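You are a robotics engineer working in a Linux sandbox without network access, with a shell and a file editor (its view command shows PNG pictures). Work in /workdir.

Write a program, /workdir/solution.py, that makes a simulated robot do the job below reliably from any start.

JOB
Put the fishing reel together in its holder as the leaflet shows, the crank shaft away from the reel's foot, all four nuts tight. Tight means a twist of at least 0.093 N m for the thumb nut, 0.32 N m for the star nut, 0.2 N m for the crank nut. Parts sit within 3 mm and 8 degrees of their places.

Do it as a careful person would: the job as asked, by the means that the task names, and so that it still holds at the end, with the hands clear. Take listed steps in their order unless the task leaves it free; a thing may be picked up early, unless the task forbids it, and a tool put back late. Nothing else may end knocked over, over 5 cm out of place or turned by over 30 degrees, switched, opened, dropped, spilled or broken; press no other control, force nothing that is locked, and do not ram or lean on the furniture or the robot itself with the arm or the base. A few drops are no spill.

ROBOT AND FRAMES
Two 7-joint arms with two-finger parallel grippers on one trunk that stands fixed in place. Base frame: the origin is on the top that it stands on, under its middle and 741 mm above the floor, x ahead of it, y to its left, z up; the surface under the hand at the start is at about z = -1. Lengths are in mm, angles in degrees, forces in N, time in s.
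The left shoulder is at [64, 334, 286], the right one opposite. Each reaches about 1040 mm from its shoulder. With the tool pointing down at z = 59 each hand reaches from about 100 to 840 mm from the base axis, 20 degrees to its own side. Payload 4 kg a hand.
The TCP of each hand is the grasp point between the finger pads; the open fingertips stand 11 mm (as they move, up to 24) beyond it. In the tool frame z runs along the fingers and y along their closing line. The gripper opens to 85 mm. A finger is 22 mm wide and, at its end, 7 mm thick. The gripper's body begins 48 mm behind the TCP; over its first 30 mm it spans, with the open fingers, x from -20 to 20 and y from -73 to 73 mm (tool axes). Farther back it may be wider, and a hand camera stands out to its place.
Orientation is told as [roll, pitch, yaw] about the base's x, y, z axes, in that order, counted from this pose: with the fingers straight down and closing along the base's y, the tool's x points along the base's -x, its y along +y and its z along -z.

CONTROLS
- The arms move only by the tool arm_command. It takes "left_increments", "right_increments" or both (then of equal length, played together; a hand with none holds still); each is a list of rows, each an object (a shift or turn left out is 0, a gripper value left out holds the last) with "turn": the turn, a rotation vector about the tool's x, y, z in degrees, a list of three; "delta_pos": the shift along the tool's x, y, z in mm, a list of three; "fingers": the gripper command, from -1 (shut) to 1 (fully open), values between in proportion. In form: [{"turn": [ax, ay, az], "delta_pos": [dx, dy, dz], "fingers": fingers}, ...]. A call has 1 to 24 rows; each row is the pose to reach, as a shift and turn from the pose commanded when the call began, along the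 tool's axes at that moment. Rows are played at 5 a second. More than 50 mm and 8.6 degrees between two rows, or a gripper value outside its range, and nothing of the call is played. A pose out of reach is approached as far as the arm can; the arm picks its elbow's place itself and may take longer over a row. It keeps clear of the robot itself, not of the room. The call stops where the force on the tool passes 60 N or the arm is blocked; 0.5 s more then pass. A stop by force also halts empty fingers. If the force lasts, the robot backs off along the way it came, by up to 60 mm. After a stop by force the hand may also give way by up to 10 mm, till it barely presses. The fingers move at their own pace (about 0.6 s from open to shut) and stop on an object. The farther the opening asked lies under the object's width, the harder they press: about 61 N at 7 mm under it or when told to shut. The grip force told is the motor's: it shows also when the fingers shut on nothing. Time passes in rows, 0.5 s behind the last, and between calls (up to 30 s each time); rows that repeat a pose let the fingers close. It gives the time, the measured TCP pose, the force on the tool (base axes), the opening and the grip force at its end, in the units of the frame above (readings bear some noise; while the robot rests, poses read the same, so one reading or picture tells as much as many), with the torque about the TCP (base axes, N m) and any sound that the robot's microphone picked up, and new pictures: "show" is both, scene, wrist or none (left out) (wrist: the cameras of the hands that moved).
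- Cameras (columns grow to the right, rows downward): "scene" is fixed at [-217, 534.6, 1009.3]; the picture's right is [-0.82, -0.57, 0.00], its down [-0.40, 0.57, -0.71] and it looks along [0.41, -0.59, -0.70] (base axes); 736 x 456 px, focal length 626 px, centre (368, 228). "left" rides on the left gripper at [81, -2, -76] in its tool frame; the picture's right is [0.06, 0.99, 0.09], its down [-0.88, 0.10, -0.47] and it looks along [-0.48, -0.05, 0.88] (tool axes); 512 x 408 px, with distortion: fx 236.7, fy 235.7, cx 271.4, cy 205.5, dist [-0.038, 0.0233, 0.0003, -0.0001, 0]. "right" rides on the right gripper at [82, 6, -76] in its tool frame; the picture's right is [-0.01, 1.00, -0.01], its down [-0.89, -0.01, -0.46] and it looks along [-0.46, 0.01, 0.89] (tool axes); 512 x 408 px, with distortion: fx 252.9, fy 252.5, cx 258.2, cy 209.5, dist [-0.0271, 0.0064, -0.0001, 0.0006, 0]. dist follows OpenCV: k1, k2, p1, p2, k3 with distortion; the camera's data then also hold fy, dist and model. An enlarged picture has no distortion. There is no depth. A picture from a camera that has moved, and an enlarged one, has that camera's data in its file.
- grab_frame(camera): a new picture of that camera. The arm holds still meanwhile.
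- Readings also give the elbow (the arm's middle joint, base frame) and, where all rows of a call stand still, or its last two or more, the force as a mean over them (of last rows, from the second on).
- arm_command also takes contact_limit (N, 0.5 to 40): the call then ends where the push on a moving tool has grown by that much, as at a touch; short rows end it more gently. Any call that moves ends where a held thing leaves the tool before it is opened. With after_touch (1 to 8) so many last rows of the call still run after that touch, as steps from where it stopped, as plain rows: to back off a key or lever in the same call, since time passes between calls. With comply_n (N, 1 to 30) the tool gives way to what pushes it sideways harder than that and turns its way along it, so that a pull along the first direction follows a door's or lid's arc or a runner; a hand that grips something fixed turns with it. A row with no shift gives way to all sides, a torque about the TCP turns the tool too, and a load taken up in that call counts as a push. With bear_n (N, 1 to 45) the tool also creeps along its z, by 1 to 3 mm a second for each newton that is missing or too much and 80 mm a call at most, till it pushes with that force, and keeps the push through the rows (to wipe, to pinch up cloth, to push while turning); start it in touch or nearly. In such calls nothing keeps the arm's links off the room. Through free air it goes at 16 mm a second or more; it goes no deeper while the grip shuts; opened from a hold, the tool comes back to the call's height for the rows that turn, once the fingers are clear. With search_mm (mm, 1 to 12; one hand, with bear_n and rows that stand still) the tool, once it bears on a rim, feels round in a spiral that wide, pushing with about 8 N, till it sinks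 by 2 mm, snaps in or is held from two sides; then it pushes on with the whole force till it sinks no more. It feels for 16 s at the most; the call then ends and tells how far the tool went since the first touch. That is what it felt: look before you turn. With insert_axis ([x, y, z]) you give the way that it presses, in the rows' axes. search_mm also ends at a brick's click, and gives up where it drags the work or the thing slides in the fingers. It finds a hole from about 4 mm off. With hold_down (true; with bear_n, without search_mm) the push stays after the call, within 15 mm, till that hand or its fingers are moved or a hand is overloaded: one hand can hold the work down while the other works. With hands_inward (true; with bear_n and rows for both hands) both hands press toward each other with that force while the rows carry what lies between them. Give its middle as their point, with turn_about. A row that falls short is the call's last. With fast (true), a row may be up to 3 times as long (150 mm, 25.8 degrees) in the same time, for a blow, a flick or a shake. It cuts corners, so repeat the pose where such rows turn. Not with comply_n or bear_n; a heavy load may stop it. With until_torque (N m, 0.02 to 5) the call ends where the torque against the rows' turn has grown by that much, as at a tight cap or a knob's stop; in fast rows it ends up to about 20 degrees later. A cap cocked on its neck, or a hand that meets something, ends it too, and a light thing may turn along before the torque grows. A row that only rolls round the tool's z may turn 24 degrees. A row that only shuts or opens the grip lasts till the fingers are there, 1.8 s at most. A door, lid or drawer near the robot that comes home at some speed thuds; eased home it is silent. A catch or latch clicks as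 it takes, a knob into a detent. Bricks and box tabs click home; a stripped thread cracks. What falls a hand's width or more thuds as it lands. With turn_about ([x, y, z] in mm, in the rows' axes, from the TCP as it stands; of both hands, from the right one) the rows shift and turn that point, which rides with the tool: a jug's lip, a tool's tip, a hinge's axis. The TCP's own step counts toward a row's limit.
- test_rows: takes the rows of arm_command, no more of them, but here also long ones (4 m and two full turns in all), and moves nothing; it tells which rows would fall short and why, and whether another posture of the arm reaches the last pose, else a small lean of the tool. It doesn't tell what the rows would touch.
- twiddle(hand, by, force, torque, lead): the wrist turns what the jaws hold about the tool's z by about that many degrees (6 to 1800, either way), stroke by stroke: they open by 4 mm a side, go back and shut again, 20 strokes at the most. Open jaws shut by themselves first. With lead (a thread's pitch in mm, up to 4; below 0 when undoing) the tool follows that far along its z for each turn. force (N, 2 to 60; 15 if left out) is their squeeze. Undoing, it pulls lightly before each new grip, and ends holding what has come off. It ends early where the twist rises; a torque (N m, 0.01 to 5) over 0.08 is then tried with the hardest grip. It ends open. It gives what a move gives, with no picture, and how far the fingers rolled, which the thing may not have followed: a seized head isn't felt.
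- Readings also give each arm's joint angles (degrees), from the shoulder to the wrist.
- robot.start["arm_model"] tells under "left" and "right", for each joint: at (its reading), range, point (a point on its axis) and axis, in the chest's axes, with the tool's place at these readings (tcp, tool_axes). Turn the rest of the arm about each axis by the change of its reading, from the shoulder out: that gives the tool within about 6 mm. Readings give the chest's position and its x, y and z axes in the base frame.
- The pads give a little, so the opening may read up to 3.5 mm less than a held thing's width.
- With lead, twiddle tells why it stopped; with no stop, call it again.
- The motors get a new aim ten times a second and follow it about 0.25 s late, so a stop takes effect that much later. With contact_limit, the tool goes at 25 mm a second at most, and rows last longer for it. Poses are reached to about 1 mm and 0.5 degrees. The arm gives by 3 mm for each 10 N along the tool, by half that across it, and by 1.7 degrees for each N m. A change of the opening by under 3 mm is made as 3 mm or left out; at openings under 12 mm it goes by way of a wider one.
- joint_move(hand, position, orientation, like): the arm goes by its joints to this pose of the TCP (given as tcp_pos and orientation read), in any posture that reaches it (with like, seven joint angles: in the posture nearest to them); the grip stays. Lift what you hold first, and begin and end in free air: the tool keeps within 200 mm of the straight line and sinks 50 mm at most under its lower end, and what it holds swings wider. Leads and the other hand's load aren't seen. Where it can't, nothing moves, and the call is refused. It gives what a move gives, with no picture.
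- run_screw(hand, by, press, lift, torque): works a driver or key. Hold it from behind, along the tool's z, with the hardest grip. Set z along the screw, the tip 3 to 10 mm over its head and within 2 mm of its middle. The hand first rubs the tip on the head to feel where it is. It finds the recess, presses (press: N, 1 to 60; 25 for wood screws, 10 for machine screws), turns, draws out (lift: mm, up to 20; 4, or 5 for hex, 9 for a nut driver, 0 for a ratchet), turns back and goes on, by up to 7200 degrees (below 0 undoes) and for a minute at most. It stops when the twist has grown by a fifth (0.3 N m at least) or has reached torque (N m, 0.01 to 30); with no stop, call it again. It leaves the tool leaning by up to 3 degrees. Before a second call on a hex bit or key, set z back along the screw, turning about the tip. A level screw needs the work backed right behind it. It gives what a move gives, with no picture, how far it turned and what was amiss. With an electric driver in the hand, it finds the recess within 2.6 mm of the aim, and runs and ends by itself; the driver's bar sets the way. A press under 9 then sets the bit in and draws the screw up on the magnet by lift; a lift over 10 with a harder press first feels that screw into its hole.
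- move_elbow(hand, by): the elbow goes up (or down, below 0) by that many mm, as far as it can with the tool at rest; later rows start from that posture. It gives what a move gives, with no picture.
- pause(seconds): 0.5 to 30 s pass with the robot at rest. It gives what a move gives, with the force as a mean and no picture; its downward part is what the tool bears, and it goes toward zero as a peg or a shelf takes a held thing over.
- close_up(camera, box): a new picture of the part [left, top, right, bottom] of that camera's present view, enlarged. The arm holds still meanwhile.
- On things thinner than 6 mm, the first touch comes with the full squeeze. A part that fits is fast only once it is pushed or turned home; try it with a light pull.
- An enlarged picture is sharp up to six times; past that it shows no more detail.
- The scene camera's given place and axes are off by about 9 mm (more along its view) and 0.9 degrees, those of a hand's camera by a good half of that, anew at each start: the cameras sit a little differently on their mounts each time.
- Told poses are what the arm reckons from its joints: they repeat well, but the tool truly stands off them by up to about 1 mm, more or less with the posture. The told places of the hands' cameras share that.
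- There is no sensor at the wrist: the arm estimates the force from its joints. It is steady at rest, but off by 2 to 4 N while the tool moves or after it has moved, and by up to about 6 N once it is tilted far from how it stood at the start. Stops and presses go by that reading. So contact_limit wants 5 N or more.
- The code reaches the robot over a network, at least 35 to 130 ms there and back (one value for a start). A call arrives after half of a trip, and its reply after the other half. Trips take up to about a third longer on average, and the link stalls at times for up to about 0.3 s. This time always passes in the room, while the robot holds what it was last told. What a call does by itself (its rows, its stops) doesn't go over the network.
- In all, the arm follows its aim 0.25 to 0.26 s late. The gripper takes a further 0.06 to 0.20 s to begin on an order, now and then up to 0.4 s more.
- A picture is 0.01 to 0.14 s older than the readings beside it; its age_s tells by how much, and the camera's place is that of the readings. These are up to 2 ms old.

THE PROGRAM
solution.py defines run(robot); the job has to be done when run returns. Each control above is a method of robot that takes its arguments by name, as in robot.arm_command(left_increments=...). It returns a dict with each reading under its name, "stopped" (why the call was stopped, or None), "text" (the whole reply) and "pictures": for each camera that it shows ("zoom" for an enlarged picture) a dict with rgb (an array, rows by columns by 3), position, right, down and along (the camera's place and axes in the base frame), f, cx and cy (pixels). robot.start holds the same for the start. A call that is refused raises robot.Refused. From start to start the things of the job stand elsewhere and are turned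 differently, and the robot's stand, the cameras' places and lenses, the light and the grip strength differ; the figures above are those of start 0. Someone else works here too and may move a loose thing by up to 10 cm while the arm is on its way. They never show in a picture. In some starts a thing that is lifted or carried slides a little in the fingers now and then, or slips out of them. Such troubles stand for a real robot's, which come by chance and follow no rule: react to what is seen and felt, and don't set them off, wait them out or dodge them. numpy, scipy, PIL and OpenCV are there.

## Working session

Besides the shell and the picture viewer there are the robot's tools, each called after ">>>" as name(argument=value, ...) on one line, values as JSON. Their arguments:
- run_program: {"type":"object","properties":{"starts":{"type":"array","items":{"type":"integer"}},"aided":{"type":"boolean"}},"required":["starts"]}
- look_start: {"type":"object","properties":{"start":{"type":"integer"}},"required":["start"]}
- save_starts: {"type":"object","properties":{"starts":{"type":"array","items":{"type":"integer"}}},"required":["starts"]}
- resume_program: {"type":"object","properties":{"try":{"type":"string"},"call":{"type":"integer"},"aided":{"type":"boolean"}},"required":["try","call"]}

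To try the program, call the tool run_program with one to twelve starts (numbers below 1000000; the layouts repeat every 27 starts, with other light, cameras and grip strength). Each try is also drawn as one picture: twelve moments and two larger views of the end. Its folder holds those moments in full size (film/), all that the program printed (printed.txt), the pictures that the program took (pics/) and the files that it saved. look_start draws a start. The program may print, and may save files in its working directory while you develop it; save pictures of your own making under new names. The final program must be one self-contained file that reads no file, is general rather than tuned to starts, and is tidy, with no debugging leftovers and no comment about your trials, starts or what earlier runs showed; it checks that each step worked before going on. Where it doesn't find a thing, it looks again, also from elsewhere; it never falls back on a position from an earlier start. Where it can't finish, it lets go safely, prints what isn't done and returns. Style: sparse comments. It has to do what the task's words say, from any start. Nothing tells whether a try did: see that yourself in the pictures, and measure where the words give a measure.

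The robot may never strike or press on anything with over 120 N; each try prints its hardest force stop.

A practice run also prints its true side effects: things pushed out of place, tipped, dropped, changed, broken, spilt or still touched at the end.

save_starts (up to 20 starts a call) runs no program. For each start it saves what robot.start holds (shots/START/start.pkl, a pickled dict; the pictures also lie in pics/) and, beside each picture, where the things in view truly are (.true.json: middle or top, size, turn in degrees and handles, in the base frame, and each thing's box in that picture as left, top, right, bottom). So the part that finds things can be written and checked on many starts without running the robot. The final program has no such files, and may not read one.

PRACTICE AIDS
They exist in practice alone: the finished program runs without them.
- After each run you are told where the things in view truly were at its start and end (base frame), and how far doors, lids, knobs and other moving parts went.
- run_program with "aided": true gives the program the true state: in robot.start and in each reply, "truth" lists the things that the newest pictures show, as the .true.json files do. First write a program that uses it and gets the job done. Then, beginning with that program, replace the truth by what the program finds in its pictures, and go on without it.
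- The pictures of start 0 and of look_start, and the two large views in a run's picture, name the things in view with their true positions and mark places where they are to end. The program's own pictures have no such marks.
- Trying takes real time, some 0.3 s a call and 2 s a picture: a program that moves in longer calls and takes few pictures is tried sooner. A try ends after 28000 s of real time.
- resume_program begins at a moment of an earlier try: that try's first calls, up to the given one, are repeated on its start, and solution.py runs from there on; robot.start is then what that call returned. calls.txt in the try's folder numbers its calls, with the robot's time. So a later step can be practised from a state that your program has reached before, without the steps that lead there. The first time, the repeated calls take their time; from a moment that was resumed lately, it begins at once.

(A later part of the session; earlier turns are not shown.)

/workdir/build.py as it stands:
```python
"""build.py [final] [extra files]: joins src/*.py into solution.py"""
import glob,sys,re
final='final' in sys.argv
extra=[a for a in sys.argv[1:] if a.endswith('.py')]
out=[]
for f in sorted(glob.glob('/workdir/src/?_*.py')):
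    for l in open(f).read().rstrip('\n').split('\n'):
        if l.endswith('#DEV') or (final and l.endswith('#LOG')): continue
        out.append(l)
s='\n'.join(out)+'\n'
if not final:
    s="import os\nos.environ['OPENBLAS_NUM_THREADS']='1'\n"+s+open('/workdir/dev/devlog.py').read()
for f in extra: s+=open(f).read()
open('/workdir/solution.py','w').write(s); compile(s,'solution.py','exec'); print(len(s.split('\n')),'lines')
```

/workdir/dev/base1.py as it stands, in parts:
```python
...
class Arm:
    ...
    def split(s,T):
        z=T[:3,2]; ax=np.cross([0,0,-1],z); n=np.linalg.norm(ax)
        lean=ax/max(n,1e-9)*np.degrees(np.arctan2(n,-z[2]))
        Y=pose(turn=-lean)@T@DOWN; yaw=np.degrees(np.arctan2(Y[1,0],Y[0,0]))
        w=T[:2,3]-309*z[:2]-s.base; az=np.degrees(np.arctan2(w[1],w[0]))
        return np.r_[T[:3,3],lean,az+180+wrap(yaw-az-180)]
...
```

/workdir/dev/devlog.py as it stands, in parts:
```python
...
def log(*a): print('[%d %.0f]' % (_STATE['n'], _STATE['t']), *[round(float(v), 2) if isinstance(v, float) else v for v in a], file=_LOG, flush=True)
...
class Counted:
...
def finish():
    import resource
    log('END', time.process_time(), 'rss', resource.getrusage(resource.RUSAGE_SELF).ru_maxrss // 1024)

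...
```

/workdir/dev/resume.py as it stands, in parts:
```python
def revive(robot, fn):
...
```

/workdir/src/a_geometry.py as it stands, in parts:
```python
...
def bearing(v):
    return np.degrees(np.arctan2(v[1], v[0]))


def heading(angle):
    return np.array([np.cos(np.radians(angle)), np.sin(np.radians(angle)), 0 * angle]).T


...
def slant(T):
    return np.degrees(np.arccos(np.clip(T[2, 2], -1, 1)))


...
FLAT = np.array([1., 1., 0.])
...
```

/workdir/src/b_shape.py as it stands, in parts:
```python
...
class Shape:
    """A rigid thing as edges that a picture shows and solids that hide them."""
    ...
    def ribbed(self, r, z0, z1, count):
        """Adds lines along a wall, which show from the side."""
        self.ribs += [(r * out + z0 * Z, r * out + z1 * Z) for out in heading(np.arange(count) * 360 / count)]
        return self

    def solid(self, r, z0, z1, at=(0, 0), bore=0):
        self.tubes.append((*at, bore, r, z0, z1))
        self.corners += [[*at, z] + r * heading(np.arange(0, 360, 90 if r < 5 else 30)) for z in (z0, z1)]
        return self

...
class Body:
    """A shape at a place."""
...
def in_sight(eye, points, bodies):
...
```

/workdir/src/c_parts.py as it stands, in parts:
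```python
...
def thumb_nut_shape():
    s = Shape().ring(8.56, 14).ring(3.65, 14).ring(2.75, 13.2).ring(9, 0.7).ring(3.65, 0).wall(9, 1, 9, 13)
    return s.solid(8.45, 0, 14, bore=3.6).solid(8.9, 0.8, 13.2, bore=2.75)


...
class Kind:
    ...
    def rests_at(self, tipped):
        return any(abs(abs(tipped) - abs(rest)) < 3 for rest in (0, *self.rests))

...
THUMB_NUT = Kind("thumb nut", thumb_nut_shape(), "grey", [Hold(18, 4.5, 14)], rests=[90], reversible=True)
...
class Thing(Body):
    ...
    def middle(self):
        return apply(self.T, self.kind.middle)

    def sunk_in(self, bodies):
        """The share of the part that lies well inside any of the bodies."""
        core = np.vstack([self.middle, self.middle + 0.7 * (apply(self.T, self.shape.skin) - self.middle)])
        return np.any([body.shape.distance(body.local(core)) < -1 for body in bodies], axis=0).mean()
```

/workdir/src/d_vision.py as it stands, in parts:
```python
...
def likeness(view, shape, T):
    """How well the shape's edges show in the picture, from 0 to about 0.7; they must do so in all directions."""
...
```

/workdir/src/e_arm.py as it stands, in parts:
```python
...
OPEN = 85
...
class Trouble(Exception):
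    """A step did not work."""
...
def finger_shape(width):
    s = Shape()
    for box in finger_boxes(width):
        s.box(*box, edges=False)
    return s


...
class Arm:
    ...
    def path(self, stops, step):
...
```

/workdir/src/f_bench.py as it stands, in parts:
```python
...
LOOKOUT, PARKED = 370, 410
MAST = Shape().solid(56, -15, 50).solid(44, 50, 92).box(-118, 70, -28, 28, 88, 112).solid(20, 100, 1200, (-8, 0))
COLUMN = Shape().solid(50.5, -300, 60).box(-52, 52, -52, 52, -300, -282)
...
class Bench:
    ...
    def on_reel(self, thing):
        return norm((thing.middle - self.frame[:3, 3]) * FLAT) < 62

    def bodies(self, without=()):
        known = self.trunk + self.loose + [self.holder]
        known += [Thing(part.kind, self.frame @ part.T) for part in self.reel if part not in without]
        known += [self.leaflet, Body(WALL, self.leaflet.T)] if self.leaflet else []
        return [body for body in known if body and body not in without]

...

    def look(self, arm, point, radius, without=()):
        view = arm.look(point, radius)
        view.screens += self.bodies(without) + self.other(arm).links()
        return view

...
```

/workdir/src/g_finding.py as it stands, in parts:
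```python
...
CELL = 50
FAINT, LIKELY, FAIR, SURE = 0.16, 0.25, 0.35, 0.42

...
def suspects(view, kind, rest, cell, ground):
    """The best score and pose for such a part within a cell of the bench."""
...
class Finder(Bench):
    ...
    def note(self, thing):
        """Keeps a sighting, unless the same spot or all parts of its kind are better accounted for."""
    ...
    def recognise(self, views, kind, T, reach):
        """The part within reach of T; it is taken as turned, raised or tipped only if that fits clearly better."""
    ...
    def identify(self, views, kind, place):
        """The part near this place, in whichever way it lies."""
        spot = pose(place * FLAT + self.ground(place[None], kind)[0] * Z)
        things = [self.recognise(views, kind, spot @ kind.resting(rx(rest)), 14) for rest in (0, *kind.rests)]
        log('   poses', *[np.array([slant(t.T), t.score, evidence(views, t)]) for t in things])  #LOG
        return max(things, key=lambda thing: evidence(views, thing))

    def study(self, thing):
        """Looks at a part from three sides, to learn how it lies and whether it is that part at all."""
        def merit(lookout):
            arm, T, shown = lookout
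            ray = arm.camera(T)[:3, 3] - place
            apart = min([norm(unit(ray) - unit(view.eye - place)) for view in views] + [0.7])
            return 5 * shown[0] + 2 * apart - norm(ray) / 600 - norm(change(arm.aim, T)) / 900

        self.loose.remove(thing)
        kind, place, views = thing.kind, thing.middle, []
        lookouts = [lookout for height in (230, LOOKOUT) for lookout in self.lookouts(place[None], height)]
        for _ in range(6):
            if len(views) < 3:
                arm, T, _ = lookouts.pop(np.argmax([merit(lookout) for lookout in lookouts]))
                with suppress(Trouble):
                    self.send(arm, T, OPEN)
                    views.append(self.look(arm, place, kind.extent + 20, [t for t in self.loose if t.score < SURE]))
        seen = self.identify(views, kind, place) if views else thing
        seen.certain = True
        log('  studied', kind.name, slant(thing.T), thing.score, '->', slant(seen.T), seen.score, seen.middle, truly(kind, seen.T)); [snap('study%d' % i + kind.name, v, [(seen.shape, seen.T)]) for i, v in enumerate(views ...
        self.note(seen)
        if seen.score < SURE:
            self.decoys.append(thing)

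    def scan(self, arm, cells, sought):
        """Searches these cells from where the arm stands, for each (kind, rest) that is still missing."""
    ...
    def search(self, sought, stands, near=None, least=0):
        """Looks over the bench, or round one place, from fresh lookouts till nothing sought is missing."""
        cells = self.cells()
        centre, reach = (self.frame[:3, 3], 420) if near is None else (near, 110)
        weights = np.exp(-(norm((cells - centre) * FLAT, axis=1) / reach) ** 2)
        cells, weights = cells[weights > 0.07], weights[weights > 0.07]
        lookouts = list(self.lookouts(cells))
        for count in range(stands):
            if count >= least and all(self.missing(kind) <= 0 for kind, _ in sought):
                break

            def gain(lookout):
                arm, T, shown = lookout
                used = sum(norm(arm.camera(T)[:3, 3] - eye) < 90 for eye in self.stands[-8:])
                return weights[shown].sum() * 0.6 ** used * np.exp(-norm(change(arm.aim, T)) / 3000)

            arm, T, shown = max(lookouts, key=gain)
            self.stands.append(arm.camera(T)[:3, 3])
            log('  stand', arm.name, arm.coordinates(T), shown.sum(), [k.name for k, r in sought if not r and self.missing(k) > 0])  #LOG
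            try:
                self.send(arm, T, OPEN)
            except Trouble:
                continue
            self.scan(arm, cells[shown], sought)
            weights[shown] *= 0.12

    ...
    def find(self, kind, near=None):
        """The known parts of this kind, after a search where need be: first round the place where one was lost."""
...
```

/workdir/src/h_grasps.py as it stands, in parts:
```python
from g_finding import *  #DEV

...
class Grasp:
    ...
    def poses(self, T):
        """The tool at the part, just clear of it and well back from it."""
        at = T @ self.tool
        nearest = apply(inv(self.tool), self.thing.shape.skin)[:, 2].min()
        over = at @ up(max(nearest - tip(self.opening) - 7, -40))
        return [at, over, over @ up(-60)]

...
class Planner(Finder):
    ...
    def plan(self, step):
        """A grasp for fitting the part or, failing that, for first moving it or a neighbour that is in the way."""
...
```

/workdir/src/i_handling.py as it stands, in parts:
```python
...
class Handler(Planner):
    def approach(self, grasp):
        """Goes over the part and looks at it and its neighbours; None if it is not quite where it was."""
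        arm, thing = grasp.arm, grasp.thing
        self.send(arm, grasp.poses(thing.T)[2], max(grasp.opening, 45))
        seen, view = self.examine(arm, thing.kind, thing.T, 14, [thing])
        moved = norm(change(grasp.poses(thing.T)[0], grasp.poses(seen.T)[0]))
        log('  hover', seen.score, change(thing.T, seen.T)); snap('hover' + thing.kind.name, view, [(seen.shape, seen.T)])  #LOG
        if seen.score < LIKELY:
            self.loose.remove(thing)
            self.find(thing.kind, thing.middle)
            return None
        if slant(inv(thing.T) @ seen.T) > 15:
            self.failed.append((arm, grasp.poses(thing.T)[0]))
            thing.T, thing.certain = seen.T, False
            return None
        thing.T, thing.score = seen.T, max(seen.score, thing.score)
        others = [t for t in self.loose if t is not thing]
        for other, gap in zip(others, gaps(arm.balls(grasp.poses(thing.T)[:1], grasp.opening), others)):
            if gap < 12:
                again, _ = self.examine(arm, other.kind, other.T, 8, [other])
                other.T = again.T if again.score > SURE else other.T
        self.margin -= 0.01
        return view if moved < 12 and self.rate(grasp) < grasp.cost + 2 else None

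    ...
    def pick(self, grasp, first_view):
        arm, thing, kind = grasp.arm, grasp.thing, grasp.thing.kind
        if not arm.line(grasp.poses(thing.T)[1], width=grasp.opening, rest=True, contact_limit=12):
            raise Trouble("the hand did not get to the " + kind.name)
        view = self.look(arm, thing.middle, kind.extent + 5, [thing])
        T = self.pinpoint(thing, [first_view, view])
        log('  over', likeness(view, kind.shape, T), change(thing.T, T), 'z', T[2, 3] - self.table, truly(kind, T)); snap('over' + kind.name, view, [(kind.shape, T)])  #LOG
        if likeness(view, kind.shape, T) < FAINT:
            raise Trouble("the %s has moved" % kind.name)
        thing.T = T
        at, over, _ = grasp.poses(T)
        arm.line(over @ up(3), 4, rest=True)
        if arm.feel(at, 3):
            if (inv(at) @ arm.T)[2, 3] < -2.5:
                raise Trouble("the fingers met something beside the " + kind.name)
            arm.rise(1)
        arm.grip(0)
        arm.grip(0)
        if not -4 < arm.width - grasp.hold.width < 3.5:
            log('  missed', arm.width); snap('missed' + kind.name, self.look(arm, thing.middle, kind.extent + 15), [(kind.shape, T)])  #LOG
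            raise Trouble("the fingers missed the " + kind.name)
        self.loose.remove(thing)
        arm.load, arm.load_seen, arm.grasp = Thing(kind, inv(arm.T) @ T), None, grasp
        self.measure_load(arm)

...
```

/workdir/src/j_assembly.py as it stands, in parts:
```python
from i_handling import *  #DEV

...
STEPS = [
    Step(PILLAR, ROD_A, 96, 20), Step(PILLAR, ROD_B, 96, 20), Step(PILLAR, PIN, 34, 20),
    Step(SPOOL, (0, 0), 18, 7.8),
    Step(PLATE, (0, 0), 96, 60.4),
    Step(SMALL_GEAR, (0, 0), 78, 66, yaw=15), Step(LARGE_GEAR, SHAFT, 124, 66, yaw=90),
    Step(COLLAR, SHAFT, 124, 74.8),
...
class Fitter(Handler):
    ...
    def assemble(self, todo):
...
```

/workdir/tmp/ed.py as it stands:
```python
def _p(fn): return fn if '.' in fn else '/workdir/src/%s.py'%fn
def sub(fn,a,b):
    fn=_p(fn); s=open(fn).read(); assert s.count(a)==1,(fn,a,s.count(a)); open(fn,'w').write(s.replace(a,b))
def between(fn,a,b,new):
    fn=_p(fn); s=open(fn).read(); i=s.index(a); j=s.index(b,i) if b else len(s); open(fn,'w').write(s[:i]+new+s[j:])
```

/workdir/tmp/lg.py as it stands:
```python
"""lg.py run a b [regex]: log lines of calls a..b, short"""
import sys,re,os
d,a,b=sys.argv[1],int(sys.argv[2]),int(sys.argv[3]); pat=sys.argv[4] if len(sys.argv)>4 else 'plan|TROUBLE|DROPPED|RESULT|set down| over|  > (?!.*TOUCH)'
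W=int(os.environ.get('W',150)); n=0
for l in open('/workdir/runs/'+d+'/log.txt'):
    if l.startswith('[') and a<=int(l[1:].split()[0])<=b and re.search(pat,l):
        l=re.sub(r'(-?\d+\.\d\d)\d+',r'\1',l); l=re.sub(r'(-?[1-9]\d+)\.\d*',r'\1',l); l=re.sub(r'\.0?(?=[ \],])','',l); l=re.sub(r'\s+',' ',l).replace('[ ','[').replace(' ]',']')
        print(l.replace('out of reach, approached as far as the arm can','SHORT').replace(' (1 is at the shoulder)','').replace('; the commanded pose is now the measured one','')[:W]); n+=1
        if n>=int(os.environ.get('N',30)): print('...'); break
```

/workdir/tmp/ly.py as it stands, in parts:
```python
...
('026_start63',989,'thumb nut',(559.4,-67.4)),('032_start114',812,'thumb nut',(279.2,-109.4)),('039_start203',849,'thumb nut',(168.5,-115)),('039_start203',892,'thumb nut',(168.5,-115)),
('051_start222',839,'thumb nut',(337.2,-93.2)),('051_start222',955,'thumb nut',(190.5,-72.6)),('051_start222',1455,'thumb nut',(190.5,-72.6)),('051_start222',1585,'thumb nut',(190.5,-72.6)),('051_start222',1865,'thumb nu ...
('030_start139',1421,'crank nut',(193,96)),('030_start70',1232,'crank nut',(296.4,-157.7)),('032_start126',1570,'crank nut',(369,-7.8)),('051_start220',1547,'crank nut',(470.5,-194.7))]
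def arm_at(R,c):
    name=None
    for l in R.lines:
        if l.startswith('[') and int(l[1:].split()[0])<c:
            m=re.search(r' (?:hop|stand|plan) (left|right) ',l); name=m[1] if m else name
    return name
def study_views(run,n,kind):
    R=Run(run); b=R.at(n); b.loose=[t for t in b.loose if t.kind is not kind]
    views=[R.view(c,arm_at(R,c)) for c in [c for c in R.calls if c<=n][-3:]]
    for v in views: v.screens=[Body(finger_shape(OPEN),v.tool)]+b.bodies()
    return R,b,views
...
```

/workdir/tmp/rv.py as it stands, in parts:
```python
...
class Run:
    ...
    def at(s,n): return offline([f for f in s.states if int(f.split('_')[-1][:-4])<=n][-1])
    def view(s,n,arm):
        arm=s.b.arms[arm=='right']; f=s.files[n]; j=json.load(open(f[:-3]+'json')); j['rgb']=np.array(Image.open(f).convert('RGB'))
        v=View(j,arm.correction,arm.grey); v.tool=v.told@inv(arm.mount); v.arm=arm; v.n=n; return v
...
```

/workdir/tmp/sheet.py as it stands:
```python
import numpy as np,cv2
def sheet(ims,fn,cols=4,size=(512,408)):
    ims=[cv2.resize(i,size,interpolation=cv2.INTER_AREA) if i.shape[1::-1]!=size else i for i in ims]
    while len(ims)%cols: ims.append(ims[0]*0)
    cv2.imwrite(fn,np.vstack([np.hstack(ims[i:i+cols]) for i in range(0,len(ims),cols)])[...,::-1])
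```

View /workdir/tmp/s.png

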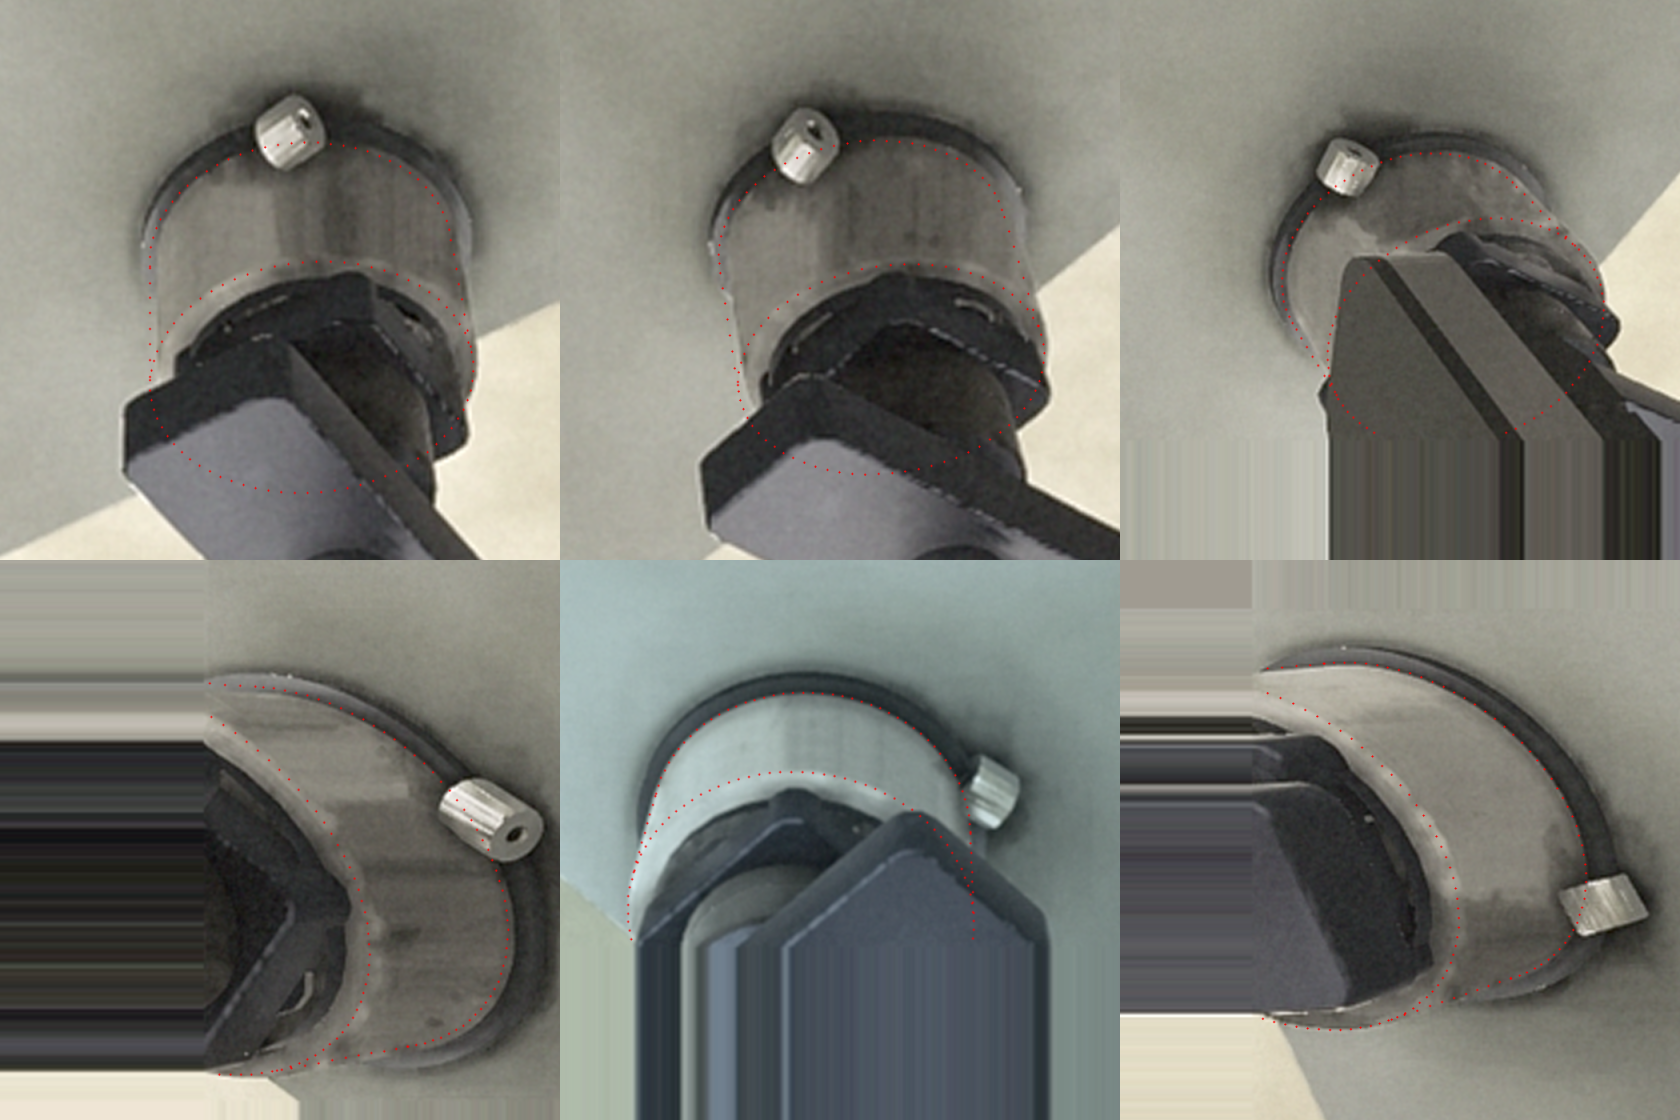

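```bash
cd /workdir/tmp; cat > e1.py <<'EOF'
from ed import *
sub('f_bench',"Shape().solid(56, -15, 50).solid(44, 50, 92)","Shape().solid(50, -15, 47).solid(44, 47, 92)")
sub('c_parts',"return s.solid(8.45, 0, 14, bore=3.6).solid(8.9, 0.8, 13.2, bore=2.75)","return s.solid(8.45, 0, 14, bore=3.6).solid(8.9, 0.8, 13.2, bore=2.75).ribbed(9, 1, 13, 12)")
sub('g_finding',"FAINT, LIKELY, FAIR, SURE = 0.16, 0.25, 0.35, 0.42","FAINT, LIKELY, CONFIRMED, FAIR, SURE = 0.16, 0.25, 0.28, 0.35, 0.42")
sub('g_finding',"""        self.note(seen)
        if seen.score < SURE:""","""        if seen.score > CONFIRMED and len(views) == 3 and kind.rests_at(slant(seen.T)) and not self.on_reel(seen):
            seen.score = max(seen.score, SURE + 0.01)
        self.note(seen)
        if seen.score < SURE:""")
sub('g_finding',"""        cells, weights = cells[weights > 0.07], weights[weights > 0.07]
        lookouts = list(self.lookouts(cells))
""","""        cells, weights = cells[weights > 0.07], weights[weights > 0.07].repeat(4)
        corners = cells[:, None] + 0.45 * CELL * heading(np.arange(45, 360, 90))
        lookouts = list(self.lookouts(corners.reshape(-1, 3)))
""")
sub('g_finding',"self.scan(arm, cells[shown], sought)","self.scan(arm, cells[shown.reshape(-1, 4).any(1)], sought)")
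EOF
python3 e1.py; cat > t93.py <<'EOF'
from ly import *
R=Run('051_start222'); b=R.at(2188); p=np.array([51,-25,b.table+9]); b.loose=[t for t in b.loose if t.kind is not THUMB_NUT]
cells=b.cells(); near=cells[norm((cells-p)*FLAT,axis=1)<50]; print(near)
for c in (1900,1914,1930,1943,1960,1979,1996,2065,2126,2146,2357):
    v=R.view(c,arm_at(R,c)); v.screens=[Body(finger_shape(OPEN),v.tool)]+b.bodies()
    corners=near[:,None]+.45*CELL*heading(np.arange(45,360,90))+10*Z
    sh=in_sight(v.eye,corners.reshape(-1,3),b.trunk).reshape(-1,4).any(1)
    f=[suspects(v,THUMB_NUT,90,cell,b.ground) for cell in near[sh]]; s,T=max(f,key=first)
    t=b.recognise([v],THUMB_NUT,T,7) if T is not None else None
    print(c,sh,'%.2f'%s,t and ('%.2f'%t.score,t.middle,round(bearing(t.T[:,2])%180),round(slant(t.T))))
views=[R.view(c,arm_at(R,c)) for c in (1900,1914,1930)]
for v in views: v.screens=[Body(finger_shape(OPEN),v.tool)]+b.bodies()
t=b.identify(views,THUMB_NUT,p); print(t.score,t.middle,t.sunk_in(b.trunk)); t.score=.5; b.loose.append(t)
t0=time.process_time(); l=list(b.lookouts(np.repeat(cells,4,0))); print(len(cells),time.process_time()-t0)
try: g=b.plan(STEPS[10]); print(type(g).__name__,g.arm.name,g.tilt,g.cost,g.aside)
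except Trouble as e: print(e)
EOF
python3 t93.py
```

```text
[[ 50.65 -61.95  -4.43]
 [ 50.65 -11.95  -4.43]]
1900 [ True  True] 0.42 ('0.47', array([ 52.2 , -24.93,   4.53]), 100, 90)
1914 [ True  True] 0.36 ('0.38', array([ 51.16, -24.83,   4.49]), 107, 90)
1930 [ True  True] 0.43 ('0.41', array([ 51.95, -24.93,   4.46]), 106, 90)
1943 [ True  True] 0.36 ('0.38', array([ 51.8 , -25.46,   4.46]), 107, 90)
1960 [ True  True] 0.42 ('0.45', array([ 52.39, -24.58,   4.51]), 104, 90)
1979 [ True  True] 0.42 ('0.41', array([ 51.99, -27.22,   4.49]), 106, 90)
1996 [ True  True] 0.49 ('0.57', array([ 52.15, -27.36,   4.5 ]), 97, 90)
2065 [ True  True] 0.36 ('0.43', array([ 52.54, -25.78,   4.45]), 105, 90)
2126 [ True  True] 0.43 ('0.46', array([ 51.76, -28.4 ,   4.53]), 107, 90)
2146 [ True  True] 0.36 ('0.46', array([ 50.96, -26.49,   4.52]), 104, 90)
2357 [ True  True] 0.48 ('0.56', array([ 52.21, -26.89,   4.54]), 100, 90)
   poses [0.01 0.26 1.83] [89.99  0.41  3.29]
0.4147747875635586 [ 51.88 -24.65   4.14] 0.0
389 0.49974241399999997
EndGrasp right 26.559561925357762 52.66244743818514 -2.904855322830312
```

```bash
cd /workdir/tmp; cat > t94.py <<'EOF'
from ly import *
import os
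for d in sorted(glob.glob('/workdir/runs/0[345]*')):
    if not os.path.exists(d+'/log.txt') or not glob.glob(d+'/state_*.pkl'): continue
    for l in open(d+'/log.txt'):
        m=re.search(r'^\[(\d+) .*studied thumb nut \S+ \S+ -> (\S+) (\S+) \[([^\]]*)\]',l)
        if m and float(m[2])<5 and float(m[3])>.3:
            try: R,b,views=study_views(os.path.basename(d),int(m[1]),THUMB_NUT)
            except Exception as e: print(d,e); continue
            print(os.path.basename(d),m[1],m[3],end=''); b.identify(views,THUMB_NUT,np.array(m[4].split(),float))
EOF
python3 t94.py; cat ../dev/resume.py
```

```text
030_start136 868 0.49   poses [0.15 0.49 3.4 ] [89.98  0.12  0.96]
030_start139 783 0.59   poses [0.09 0.59 4.08] [90.06  0.13  1.02]
030_start139 943 0.6   poses [0.11 0.6  4.19] [90.16  0.18  1.39]
030_start75 869 0.54   poses [0.09 0.54 3.78] [90.    0.16  1.21]
031_start97 874 0.52   poses [0.07 0.52 3.62] [89.94  0.1   0.75]
032_start114 916 0.6   poses [0.19 0.6  4.16] [90.01  0.13  1.04]
032_start125 736 0.58   poses [0.27 0.58 4.06] [90.    0.14  1.1 ]
032_start126 844 0.52   poses [0.24 0.52 3.58] [89.89  0.13  1.02]
033_start163 777 0.42   poses [0.08 0.42 2.91] [90.01  0.09  0.71]
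033_start177 1240 0.6   poses [0.07 0.6  4.14] [89.94  0.13  1.  ]
033_start177 1303 0.48   poses [0.11 0.48 3.34] [89.95  0.16  1.27]
039_start201 793 0.58   poses [0.2  0.58 4.04] [89.91  0.17  1.33]
039_start201 996 0.56   poses [0.1  0.56 3.86] [90.07  0.14  1.09]
039_start203 973 0.68   poses [0.07 0.68 4.68] [89.88  0.14  1.15]
039_start204 873 0.6   poses [0.17 0.6  4.15] [89.95  0.14  1.12]
039_start250 1177 0.58   poses [0.09 0.58 4.03] [89.99  0.13  1.06]
039_start250 1190 0.57   poses [0.06 0.57 3.96] [90.    0.17  1.34]
039_start250 1404 0.58   poses [0.14 0.58 4.03] [89.99  0.13  1.  ]
044_start214 816 0.58   poses [0.06 0.58 4.04] [90.01  0.14  1.1 ]
044_start215 753 0.58   poses [0.26 0.58 3.97] [90.05  0.15  1.16]
044_start215 766 0.56   poses [0.19 0.56 3.86] [90.08  0.15  1.21]

def revive(robot, fn):
    s = pickle.load(open(fn, 'rb'))
    kinds = {k.name: k for k in globals().values() if isinstance(k, Kind)}
    def rich(o):
        if isinstance(o, list): return [rich(v) for v in o]
        if isinstance(o, dict) and o.get('_') == 'thing': return Thing(kinds[o['name']], o['T'])
        if isinstance(o, dict) and o.get('_') == 'body':
            sh = Shape(); vars(sh).update(o['shape']); return Body(sh, o['T'])
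        return o
    todo = STEPS[len(STEPS) - s['left']:]
    robot.start.setdefault('chest position', np.array([0, 0, s['arms'][0]['shoulder'][2]]))
    robot.start['arm_model'] = {n: {'point': [d['shoulder'] - robot.start['chest position']]} for n, d in zip(('left', 'right'), s['arms'])}
    b = Fitter(robot, [BLOCK] + [t.kind for t in todo])
    for a, d in zip(b.arms, s['arms']): a.correction, a.grey, a.mount = d['correction'], d['grey'], d['mount']
    for k in 'frame table holder leaflet reel loose cartons'.split(): setattr(b, k, rich(s[k]))
    for t, q in zip(b.loose, s['scores']): t.score = q
    b.cruise = 80
    return b, todo
```

```bash
cd /workdir; cat > dev/x20.py <<'EOF'

def run(robot):
    robot = Counted(robot)
    b, todo = revive(robot, '/workdir/runs/051_start222/state_1736.pkl')
    b.loose = [t for t in b.loose if t.kind is not THUMB_NUT]
    for t in b.loose: t.certain = True
    global CAP
    CAP = robot.start['t'] + 800
    try:
        b.find(THUMB_NUT, np.array([200, -90, 50.]))
        b.assemble(todo[:1])
    except (Trouble, Capped) as e:
        print('ended', repr(e))
    finish()
EOF
python3 build.py dev/resume.py dev/x20.py; cp -r src old/src_052; sed -n 1880,1890p runs/051_start222/calls.txt
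```

```text
2400 lines
1880 2043.3 s close_up
1881 2044.9 s arm_command
1882 2045.0 s close_up
1883 2046.6 s arm_command
1884 2050.5 s joint_move
1885 2051.4 s arm_command
1886 2052.8 s arm_command
1887 2054.8 s arm_command
1888 2056.1 s joint_move
1889 2057.3 s joint_move
1890 2058.5 s joint_move
```

>>> resume_program(try="051_start222", call=1886, aided=true)

```text
start 222: the program ran to its end; ended at 2854 s after 491 calls; force stops 0; side effects: none; picture: runs/052_start222/film.png
truly, at the start (base frame, mm): spacer pillar middle [211.0, -49.0, 16.0], turned 142.0 degrees; spacer pillar middle [181.0, -224.0, 16.0], turned 132.0 degrees; spacer pillar middle [482.0, 120.0, 16.0], turned -33.0 degrees; line spool middle [486.0, -358.0, 31.0], turned 178.0 degrees; bridge plate middle [311.0, 122.0, 28.0], turned -144.0 degrees; small gear middle [342.0, -540.0, 2.0], turned -84.0 degrees; large gear middle [430.0, -563.0, 0.0], turned 96.0 degrees; drag collar middle [263.0, -13.0, 5.0], turned 169.0 degrees; gear cover middle [179.0, -558.0, 9.0], turned -16.0 degrees; double crank middle [198.0, -359.0, 11.0], turned -101.0 degrees; thumb nut middle [342.0, -112.0, 3.0], turned 69.0 degrees; thumb nut middle [360.0, -371.0, 3.0], turned -51.0 degrees; star nut middle [410.0, -361.0, 2.0], turned 51.0 degrees; crank nut middle [520.0, -221.0, 4.0], turned 74.0 degrees; reel frame middle [356.0, -214.0, 60.0], turned -91.0 degrees; spool block middle [376.0, 8.0, 9.0], turned -123.0 degrees
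truly, at the end (base frame, mm): spacer pillar middle [312.0, -211.0, 52.0], turned 127.0 degrees; spacer pillar middle [352.0, -175.0, 52.0], turned 141.0 degrees; line spool middle [351.0, -213.0, 55.0], turned -95.0 degrees; bridge plate middle [351.0, -213.0, 104.0], turned -93.0 degrees; drag collar middle [327.0, -212.0, 96.0], turned -137.0 degrees; gear cover middle [350.0, -213.0, 91.0], turned -93.0 degrees; double crank middle [198.0, -359.0, 11.0], turned -101.0 degrees; thumb nut middle [51.0, -25.0, 5.0], turned 10.0 degrees; thumb nut middle [352.0, -174.0, 103.0], turned -72.0 degrees; star nut middle [410.0, -361.0, 2.0], turned 51.0 degrees; crank nut middle [520.0, -221.0, 4.0], turned 74.0 degrees; reel frame middle [356.0, -214.0, 60.0], turned -93.0 degrees; spool block middle [376.0, 8.0, 9.0], turned -123.0 degrees
ended Capped()
```

```bash
cd /workdir/tmp; W=230 N=70 python3 lg.py 052_start222 0 500
```

```text
[39 2094] plan right thumb nut [51 -24 4.17] slant 89 spin 270 tilt 26 later 90 open 21 cost 51 relay 
[102 2186] plan right thumb nut [51 -24 4.35] slant 89 spin 270 tilt 26 later 90 open 21 cost 51 relay 
[148 2270] plan right thumb nut [51 -25 4.83] slant 90 spin 269 tilt 26 later 90 open 21 cost 50 relay 
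[186 2340] plan right thumb nut [51 -25 4.16] slant 89 spin 270 tilt 26 later 90 open 21 cost 49 relay 
[224 2412] plan right thumb nut [51 -25 3.6] slant 90 spin 270 tilt 26 later 90 open 21 cost 50 relay 
[255 2457] plan right thumb nut [50 -24 3.39] slant 90 spin 269 tilt 26 later 90 open 21 cost 51 relay 
[310 2544] plan right thumb nut [50 -24 3.43] slant 90 spin 269 tilt 25 later 90 open 21 cost 49 relay 
[377 2638] plan right thumb nut [51 -24 4.75] slant 89 spin 270 tilt 26 later 90 open 21 cost 49 relay 
[423 2727] plan right thumb nut [51 -26 4] slant 89 spin 270 tilt 26 later 90 open 21 cost 47 relay 
[461 2797] plan right thumb nut [51 -25 4.04] slant 90 spin 269 tilt 26 later 90 open 21 cost 49 relay 
```

```bash
cd /workdir; grep -v "hop " runs/052_start222/log.txt | head -50 | cut -c1-260; ls runs/052_start222/snaps | head -30
```

```text
[2 2053]   stand left [-80.   500.   365.57   0.     0.    -0.   -50.  ] 166 ['thumb nut']
[24 2070]     suspect thumb nut 90 0.39542964 0.53 [ 51.49 -25.11   4.69]
[39 2094]    poses [0.1  0.15 1.06] [89.83  0.45  3.57]
[39 2094]   studied thumb nut 90.0 0.53 -> 89.83 0.45 [ 51.6  -24.81   4.17] | true [-0.6 -0.2  0.8] yaw -0 tilt 90
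[39 2094] STEP 13 thumb nut
[39 2094]  plan right thumb nut [ 51.6  -24.81   4.17] slant 89.83 spin 270.03 tilt 26.56 later 90 open 21.0 cost 51.92 relay
[54 2122]   hover 0 [ 0.  0.  0.  0.  0. -0.]
[54 2122]   stand left [-60.   220.   365.57  -0.     0.     0.    50.  ] 101 ['thumb nut']
[72 2143]     suspect thumb nut 90 0.4107719 0.36 [ 52.89 -25.4    4.37]
[75 2143]   stand left [-60.   360.   365.57  -0.     0.     0.    50.  ] 101 ['thumb nut']
[83 2149]     suspect thumb nut 90 0.4187081 0.5 [ 51.66 -25.39   4.38]
[102 2186]    poses [0.05 0.14 0.98] [89.99  0.45  3.57]
[102 2186]   studied thumb nut 90.11 0.5 -> 89.99 0.45 [ 51.64 -24.83   4.35] | true [-0.6 -0.2  0.6] yaw 0 tilt 90
[102 2186]  plan right thumb nut [ 51.64 -24.83   4.35] slant 89.99 spin 270.0 tilt 26.56 later 90 open 21.0 cost 51.0 relay
[119 2217]   hover 0 [ 0.  0.  0. -0. -0.  0.]
[119 2217]   stand right [  80.    360.    365.57    0.     -0.      0.   -100.  ] 101 ['thumb nut']
[134 2238]     suspect thumb nut 90 0.32372746 0.51 [ 53.36 -26.4    8.54]
[148 2270]    poses [0.05 0.13 0.91] [90.03  0.44  3.49]
[148 2270]   studied thumb nut 88.0 0.51 -> 90.03 0.44 [ 51.34 -25.28   4.83] | true [-0.3  0.3  0.2] yaw -0 tilt 90
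[148 2270]  plan right thumb nut [ 51.34 -25.28   4.83] slant 90.03 spin 269.99 tilt 26.56 later 90 open 21.0 cost 50.56 relay
[156 2296]   hover 0.11 [  9.1   -3.4   -0.02   1.27   1.88 -89.39]
[156 2296]   stand right [  60.    220.    365.57    0.     -0.      0.   -100.  ] 101 ['thumb nut']
[168 2315]     suspect thumb nut 90 0.38273388 0.5 [ 51.96 -27.43   4.68]
[186 2340]    poses [0.07 0.14 0.94] [89.96  0.42  3.28]
[186 2340]   studied thumb nut 89.97 0.5 -> 89.96 0.42 [ 51.72 -25.5    4.16] | true [-0.7  0.5  0.8] yaw 0 tilt 90
[186 2340]  plan right thumb nut [ 51.72 -25.5    4.16] slant 89.96 spin 270.01 tilt 26.56 later 90 open 21.0 cost 49.18 relay
[194 2364]   hover 0.12 [11.86  7.3  15.58  0.1   0.02 12.71]
[194 2364]   stand right [  40.    360.    365.57    0.     -0.      0.   -100.  ] 98 ['thumb nut']
[209 2384]     suspect thumb nut 90 0.36972588 0.49 [ 50.93 -27.42   4.73]
[224 2412]    poses [0.11 0.14 0.98] [90.01  0.42  3.24]
[224 2412]   studied thumb nut 89.99 0.49 -> 90.01 0.42 [ 51.15 -25.     3.6 ] | true [-0.2 -0.   1.4] yaw -0 tilt 90
[224 2412]  plan right thumb nut [ 51.15 -25.     3.6 ] slant 90.01 spin 270.0 tilt 26.56 later 90 open 21.0 cost 50.75 relay
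[231 2432]   hover 0 [ 0.  0.  0. -0.  0. -0.]
[231 2432]   stand right [ 60.   220.   365.57  -0.    -0.     0.   100.  ] 95 ['thumb nut']
[244 2442]     suspect thumb nut 90 0.36957133 0.42 [ 51.24 -24.99   4.68]
[255 2457]    poses [0.05 0.15 1.05] [90.05  0.4   3.12]
[255 2457]   studied thumb nut 90.03 0.42 -> 90.05 0.4 [ 50.9  -24.97   3.39] | true [ 0.1 -0.   1.6] yaw 0 tilt 90
[255 2457]  plan right thumb nut [ 50.9  -24.97   3.39] slant 90.05 spin 269.99 tilt 26.56 later 90 open 21.0 cost 51.94 relay
[262 2477]   hover 0.09 [  9.36  -3.77  -0.     0.84   1.25 -88.32]
[262 2477]   stand left [-40.   220.   365.57  -0.     0.     0.    50.  ] 90 ['thumb nut']
[279 2500]     suspect thumb nut 90 0.33802184 0.42 [ 52.06 -24.56   4.9 ]
[281 2500]   stand right [  20.    220.    365.57    0.     -0.      0.   -100.  ] 82 ['thumb nut']
[293 2514]     suspect thumb nut 0 0.2642282 0.32 [ 52.11 -29.18   6.84]
[294 2514]     suspect thumb nut 90 0.41027415 0.6 [ 50.68 -27.45   4.63]
[310 2544]    poses [0.08 0.15 1.07] [90.1   0.41  3.19]
[310 2544]   studied thumb nut 90.0 0.6 -> 90.1 0.41 [ 50.8  -24.98   3.43] | true [ 0.2 -0.   1.6] yaw -0 tilt 90
[310 2544]  plan right thumb nut [ 50.8  -24.98   3.43] slant 90.1 spin 269.98 tilt 25.11 later 90 open 21.0 cost 49.39 relay
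[317 2564]   hover 0.13 [  9.91  -3.87  -0.01   2.79   4.01 -88.96]
[317 2564]   stand right [ 80.   500.   365.57  -0.     0.     0.    50.  ] 93 ['thumb nut']
[331 2576]   stand left [-60.   220.   365.57  -0.     0.     0.    50.  ] 101 ['thumb nut']
0039_study0thumb_nut.jpg
0039_study1thumb_nut.jpg
0039_study2thumb_nut.jpg
0054_hoverthumb_nut.jpg
0102_study0thumb_nut.jpg
0102_study1thumb_nut.jpg
0102_study2thumb_nut.jpg
0119_hoverthumb_nut.jpg
0148_study0thumb_nut.jpg
0148_study1thumb_nut.jpg
0148_study2thumb_nut.jpg
0156_hoverthumb_nut.jpg
0186_study0thumb_nut.jpg
0186_study1thumb_nut.jpg
0186_study2thumb_nut.jpg
0194_hoverthumb_nut.jpg
0224_study0thumb_nut.jpg
0224_study1thumb_nut.jpg
0224_study2thumb_nut.jpg
0231_hoverthumb_nut.jpg
0255_study0thumb_nut.jpg
0255_study1thumb_nut.jpg
0255_study2thumb_nut.jpg
0262_hoverthumb_nut.jpg
0310_study0thumb_nut.jpg
0310_study1thumb_nut.jpg
0310_study2thumb_nut.jpg
0317_hoverthumb_nut.jpg
0377_study0thumb_nut.jpg
0377_study1thumb_nut.jpg
```

```bash
cd /workdir/tmp; python3 -c "
from sheet import sheet
import glob,cv2
sheet([cv2.imread(f)[:,:,::-1] for f in sorted(glob.glob('../runs/052_start222/snaps/*hover*'))[:3]],'s.png',3,(500,400))"
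```

```text
(no output)
```

View /workdir/tmp/s.png

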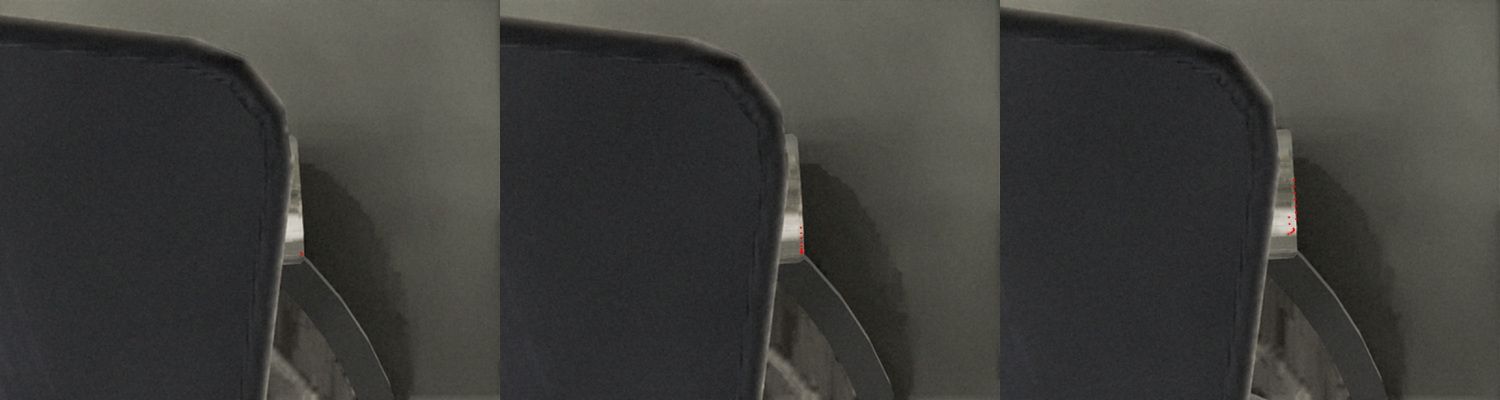

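```bash
cd /workdir/tmp; cat > e2.py <<'EOF'
from ed import *
sub('f_bench',"""    def look(self, arm, point, radius, without=()):""","""    def hidden(self, thing, eye):
        return not in_sight(eye, thing.middle[None], self.bodies([thing]))[0]

    def look(self, arm, point, radius, without=()):""")
sub('i_handling',"""        if seen.score < LIKELY:
            self.loose.remove(thing)""","""        if seen.score < LIKELY and self.hidden(thing, view.eye):
            return view
        if seen.score < LIKELY:
            self.loose.remove(thing)""")
sub('i_handling',"""        if likeness(view, kind.shape, T) < FAINT:
            raise Trouble("the %s has moved" % kind.name)
        thing.T = T
        at, over, _ = grasp.poses(T)""","""        if likeness(view, kind.shape, T) > FAINT:
            thing.T = T
        elif not self.hidden(thing, view.eye):
            raise Trouble("the %s has moved" % kind.name)
        at, over, _ = grasp.poses(thing.T)""")
sub('i_handling',"Thing(kind, inv(arm.T) @ T), None, grasp","Thing(kind, inv(arm.T) @ thing.T), None, grasp")
EOF
python3 e2.py; cd ..; python3 build.py dev/resume.py dev/x20.py
```

```text
2406 lines
```

>>> resume_program(try="051_start222", call=1886, aided=true)

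```text
start 222: the program ran to its end; ended at 2483 s after 291 calls; force stops 0; side effects: none; picture: runs/053_start222/film.png
truly, at the start (base frame, mm): spacer pillar middle [211.0, -49.0, 16.0], turned 142.0 degrees; spacer pillar middle [181.0, -224.0, 16.0], turned 132.0 degrees; spacer pillar middle [482.0, 120.0, 16.0], turned -33.0 degrees; line spool middle [486.0, -358.0, 31.0], turned 178.0 degrees; bridge plate middle [311.0, 122.0, 28.0], turned -144.0 degrees; small gear middle [342.0, -540.0, 2.0], turned -84.0 degrees; large gear middle [430.0, -563.0, 0.0], turned 96.0 degrees; drag collar middle [263.0, -13.0, 5.0], turned 169.0 degrees; gear cover middle [179.0, -558.0, 9.0], turned -16.0 degrees; double crank middle [198.0, -359.0, 11.0], turned -101.0 degrees; thumb nut middle [342.0, -112.0, 3.0], turned 69.0 degrees; thumb nut middle [360.0, -371.0, 3.0], turned -51.0 degrees; star nut middle [410.0, -361.0, 2.0], turned 51.0 degrees; crank nut middle [520.0, -221.0, 4.0], turned 74.0 degrees; reel frame middle [356.0, -214.0, 60.0], turned -91.0 degrees; spool block middle [376.0, 8.0, 9.0], turned -123.0 degrees
truly, at the end (base frame, mm): spacer pillar middle [313.0, -211.0, 52.0], turned 127.0 degrees; spacer pillar middle [353.0, -175.0, 52.0], turned 141.0 degrees; line spool middle [351.0, -214.0, 55.0], turned -94.0 degrees; bridge plate middle [351.0, -213.0, 104.0], turned -93.0 degrees; drag collar middle [328.0, -213.0, 96.0], turned -137.0 degrees; gear cover middle [351.0, -213.0, 91.0], turned -93.0 degrees; double crank middle [198.0, -359.0, 11.0], turned -101.0 degrees; thumb nut middle [349.0, -252.0, 102.0], turned -85.0 degrees; thumb nut middle [353.0, -174.0, 103.0], turned -72.0 degrees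; star nut middle [410.0, -361.0, 2.0], turned 51.0 degrees; crank nut middle [520.0, -221.0, 4.0], turned 74.0 degrees; reel frame middle [356.0, -213.0, 60.0], turned -93.0 degrees; spool block middle [376.0, 8.0, 9.0], turned -123.0 degrees; leaflet middle [692.0, -257.0, 128.0], turned -93.0 degrees
Trying anew: the thumb nut did not come up.
```

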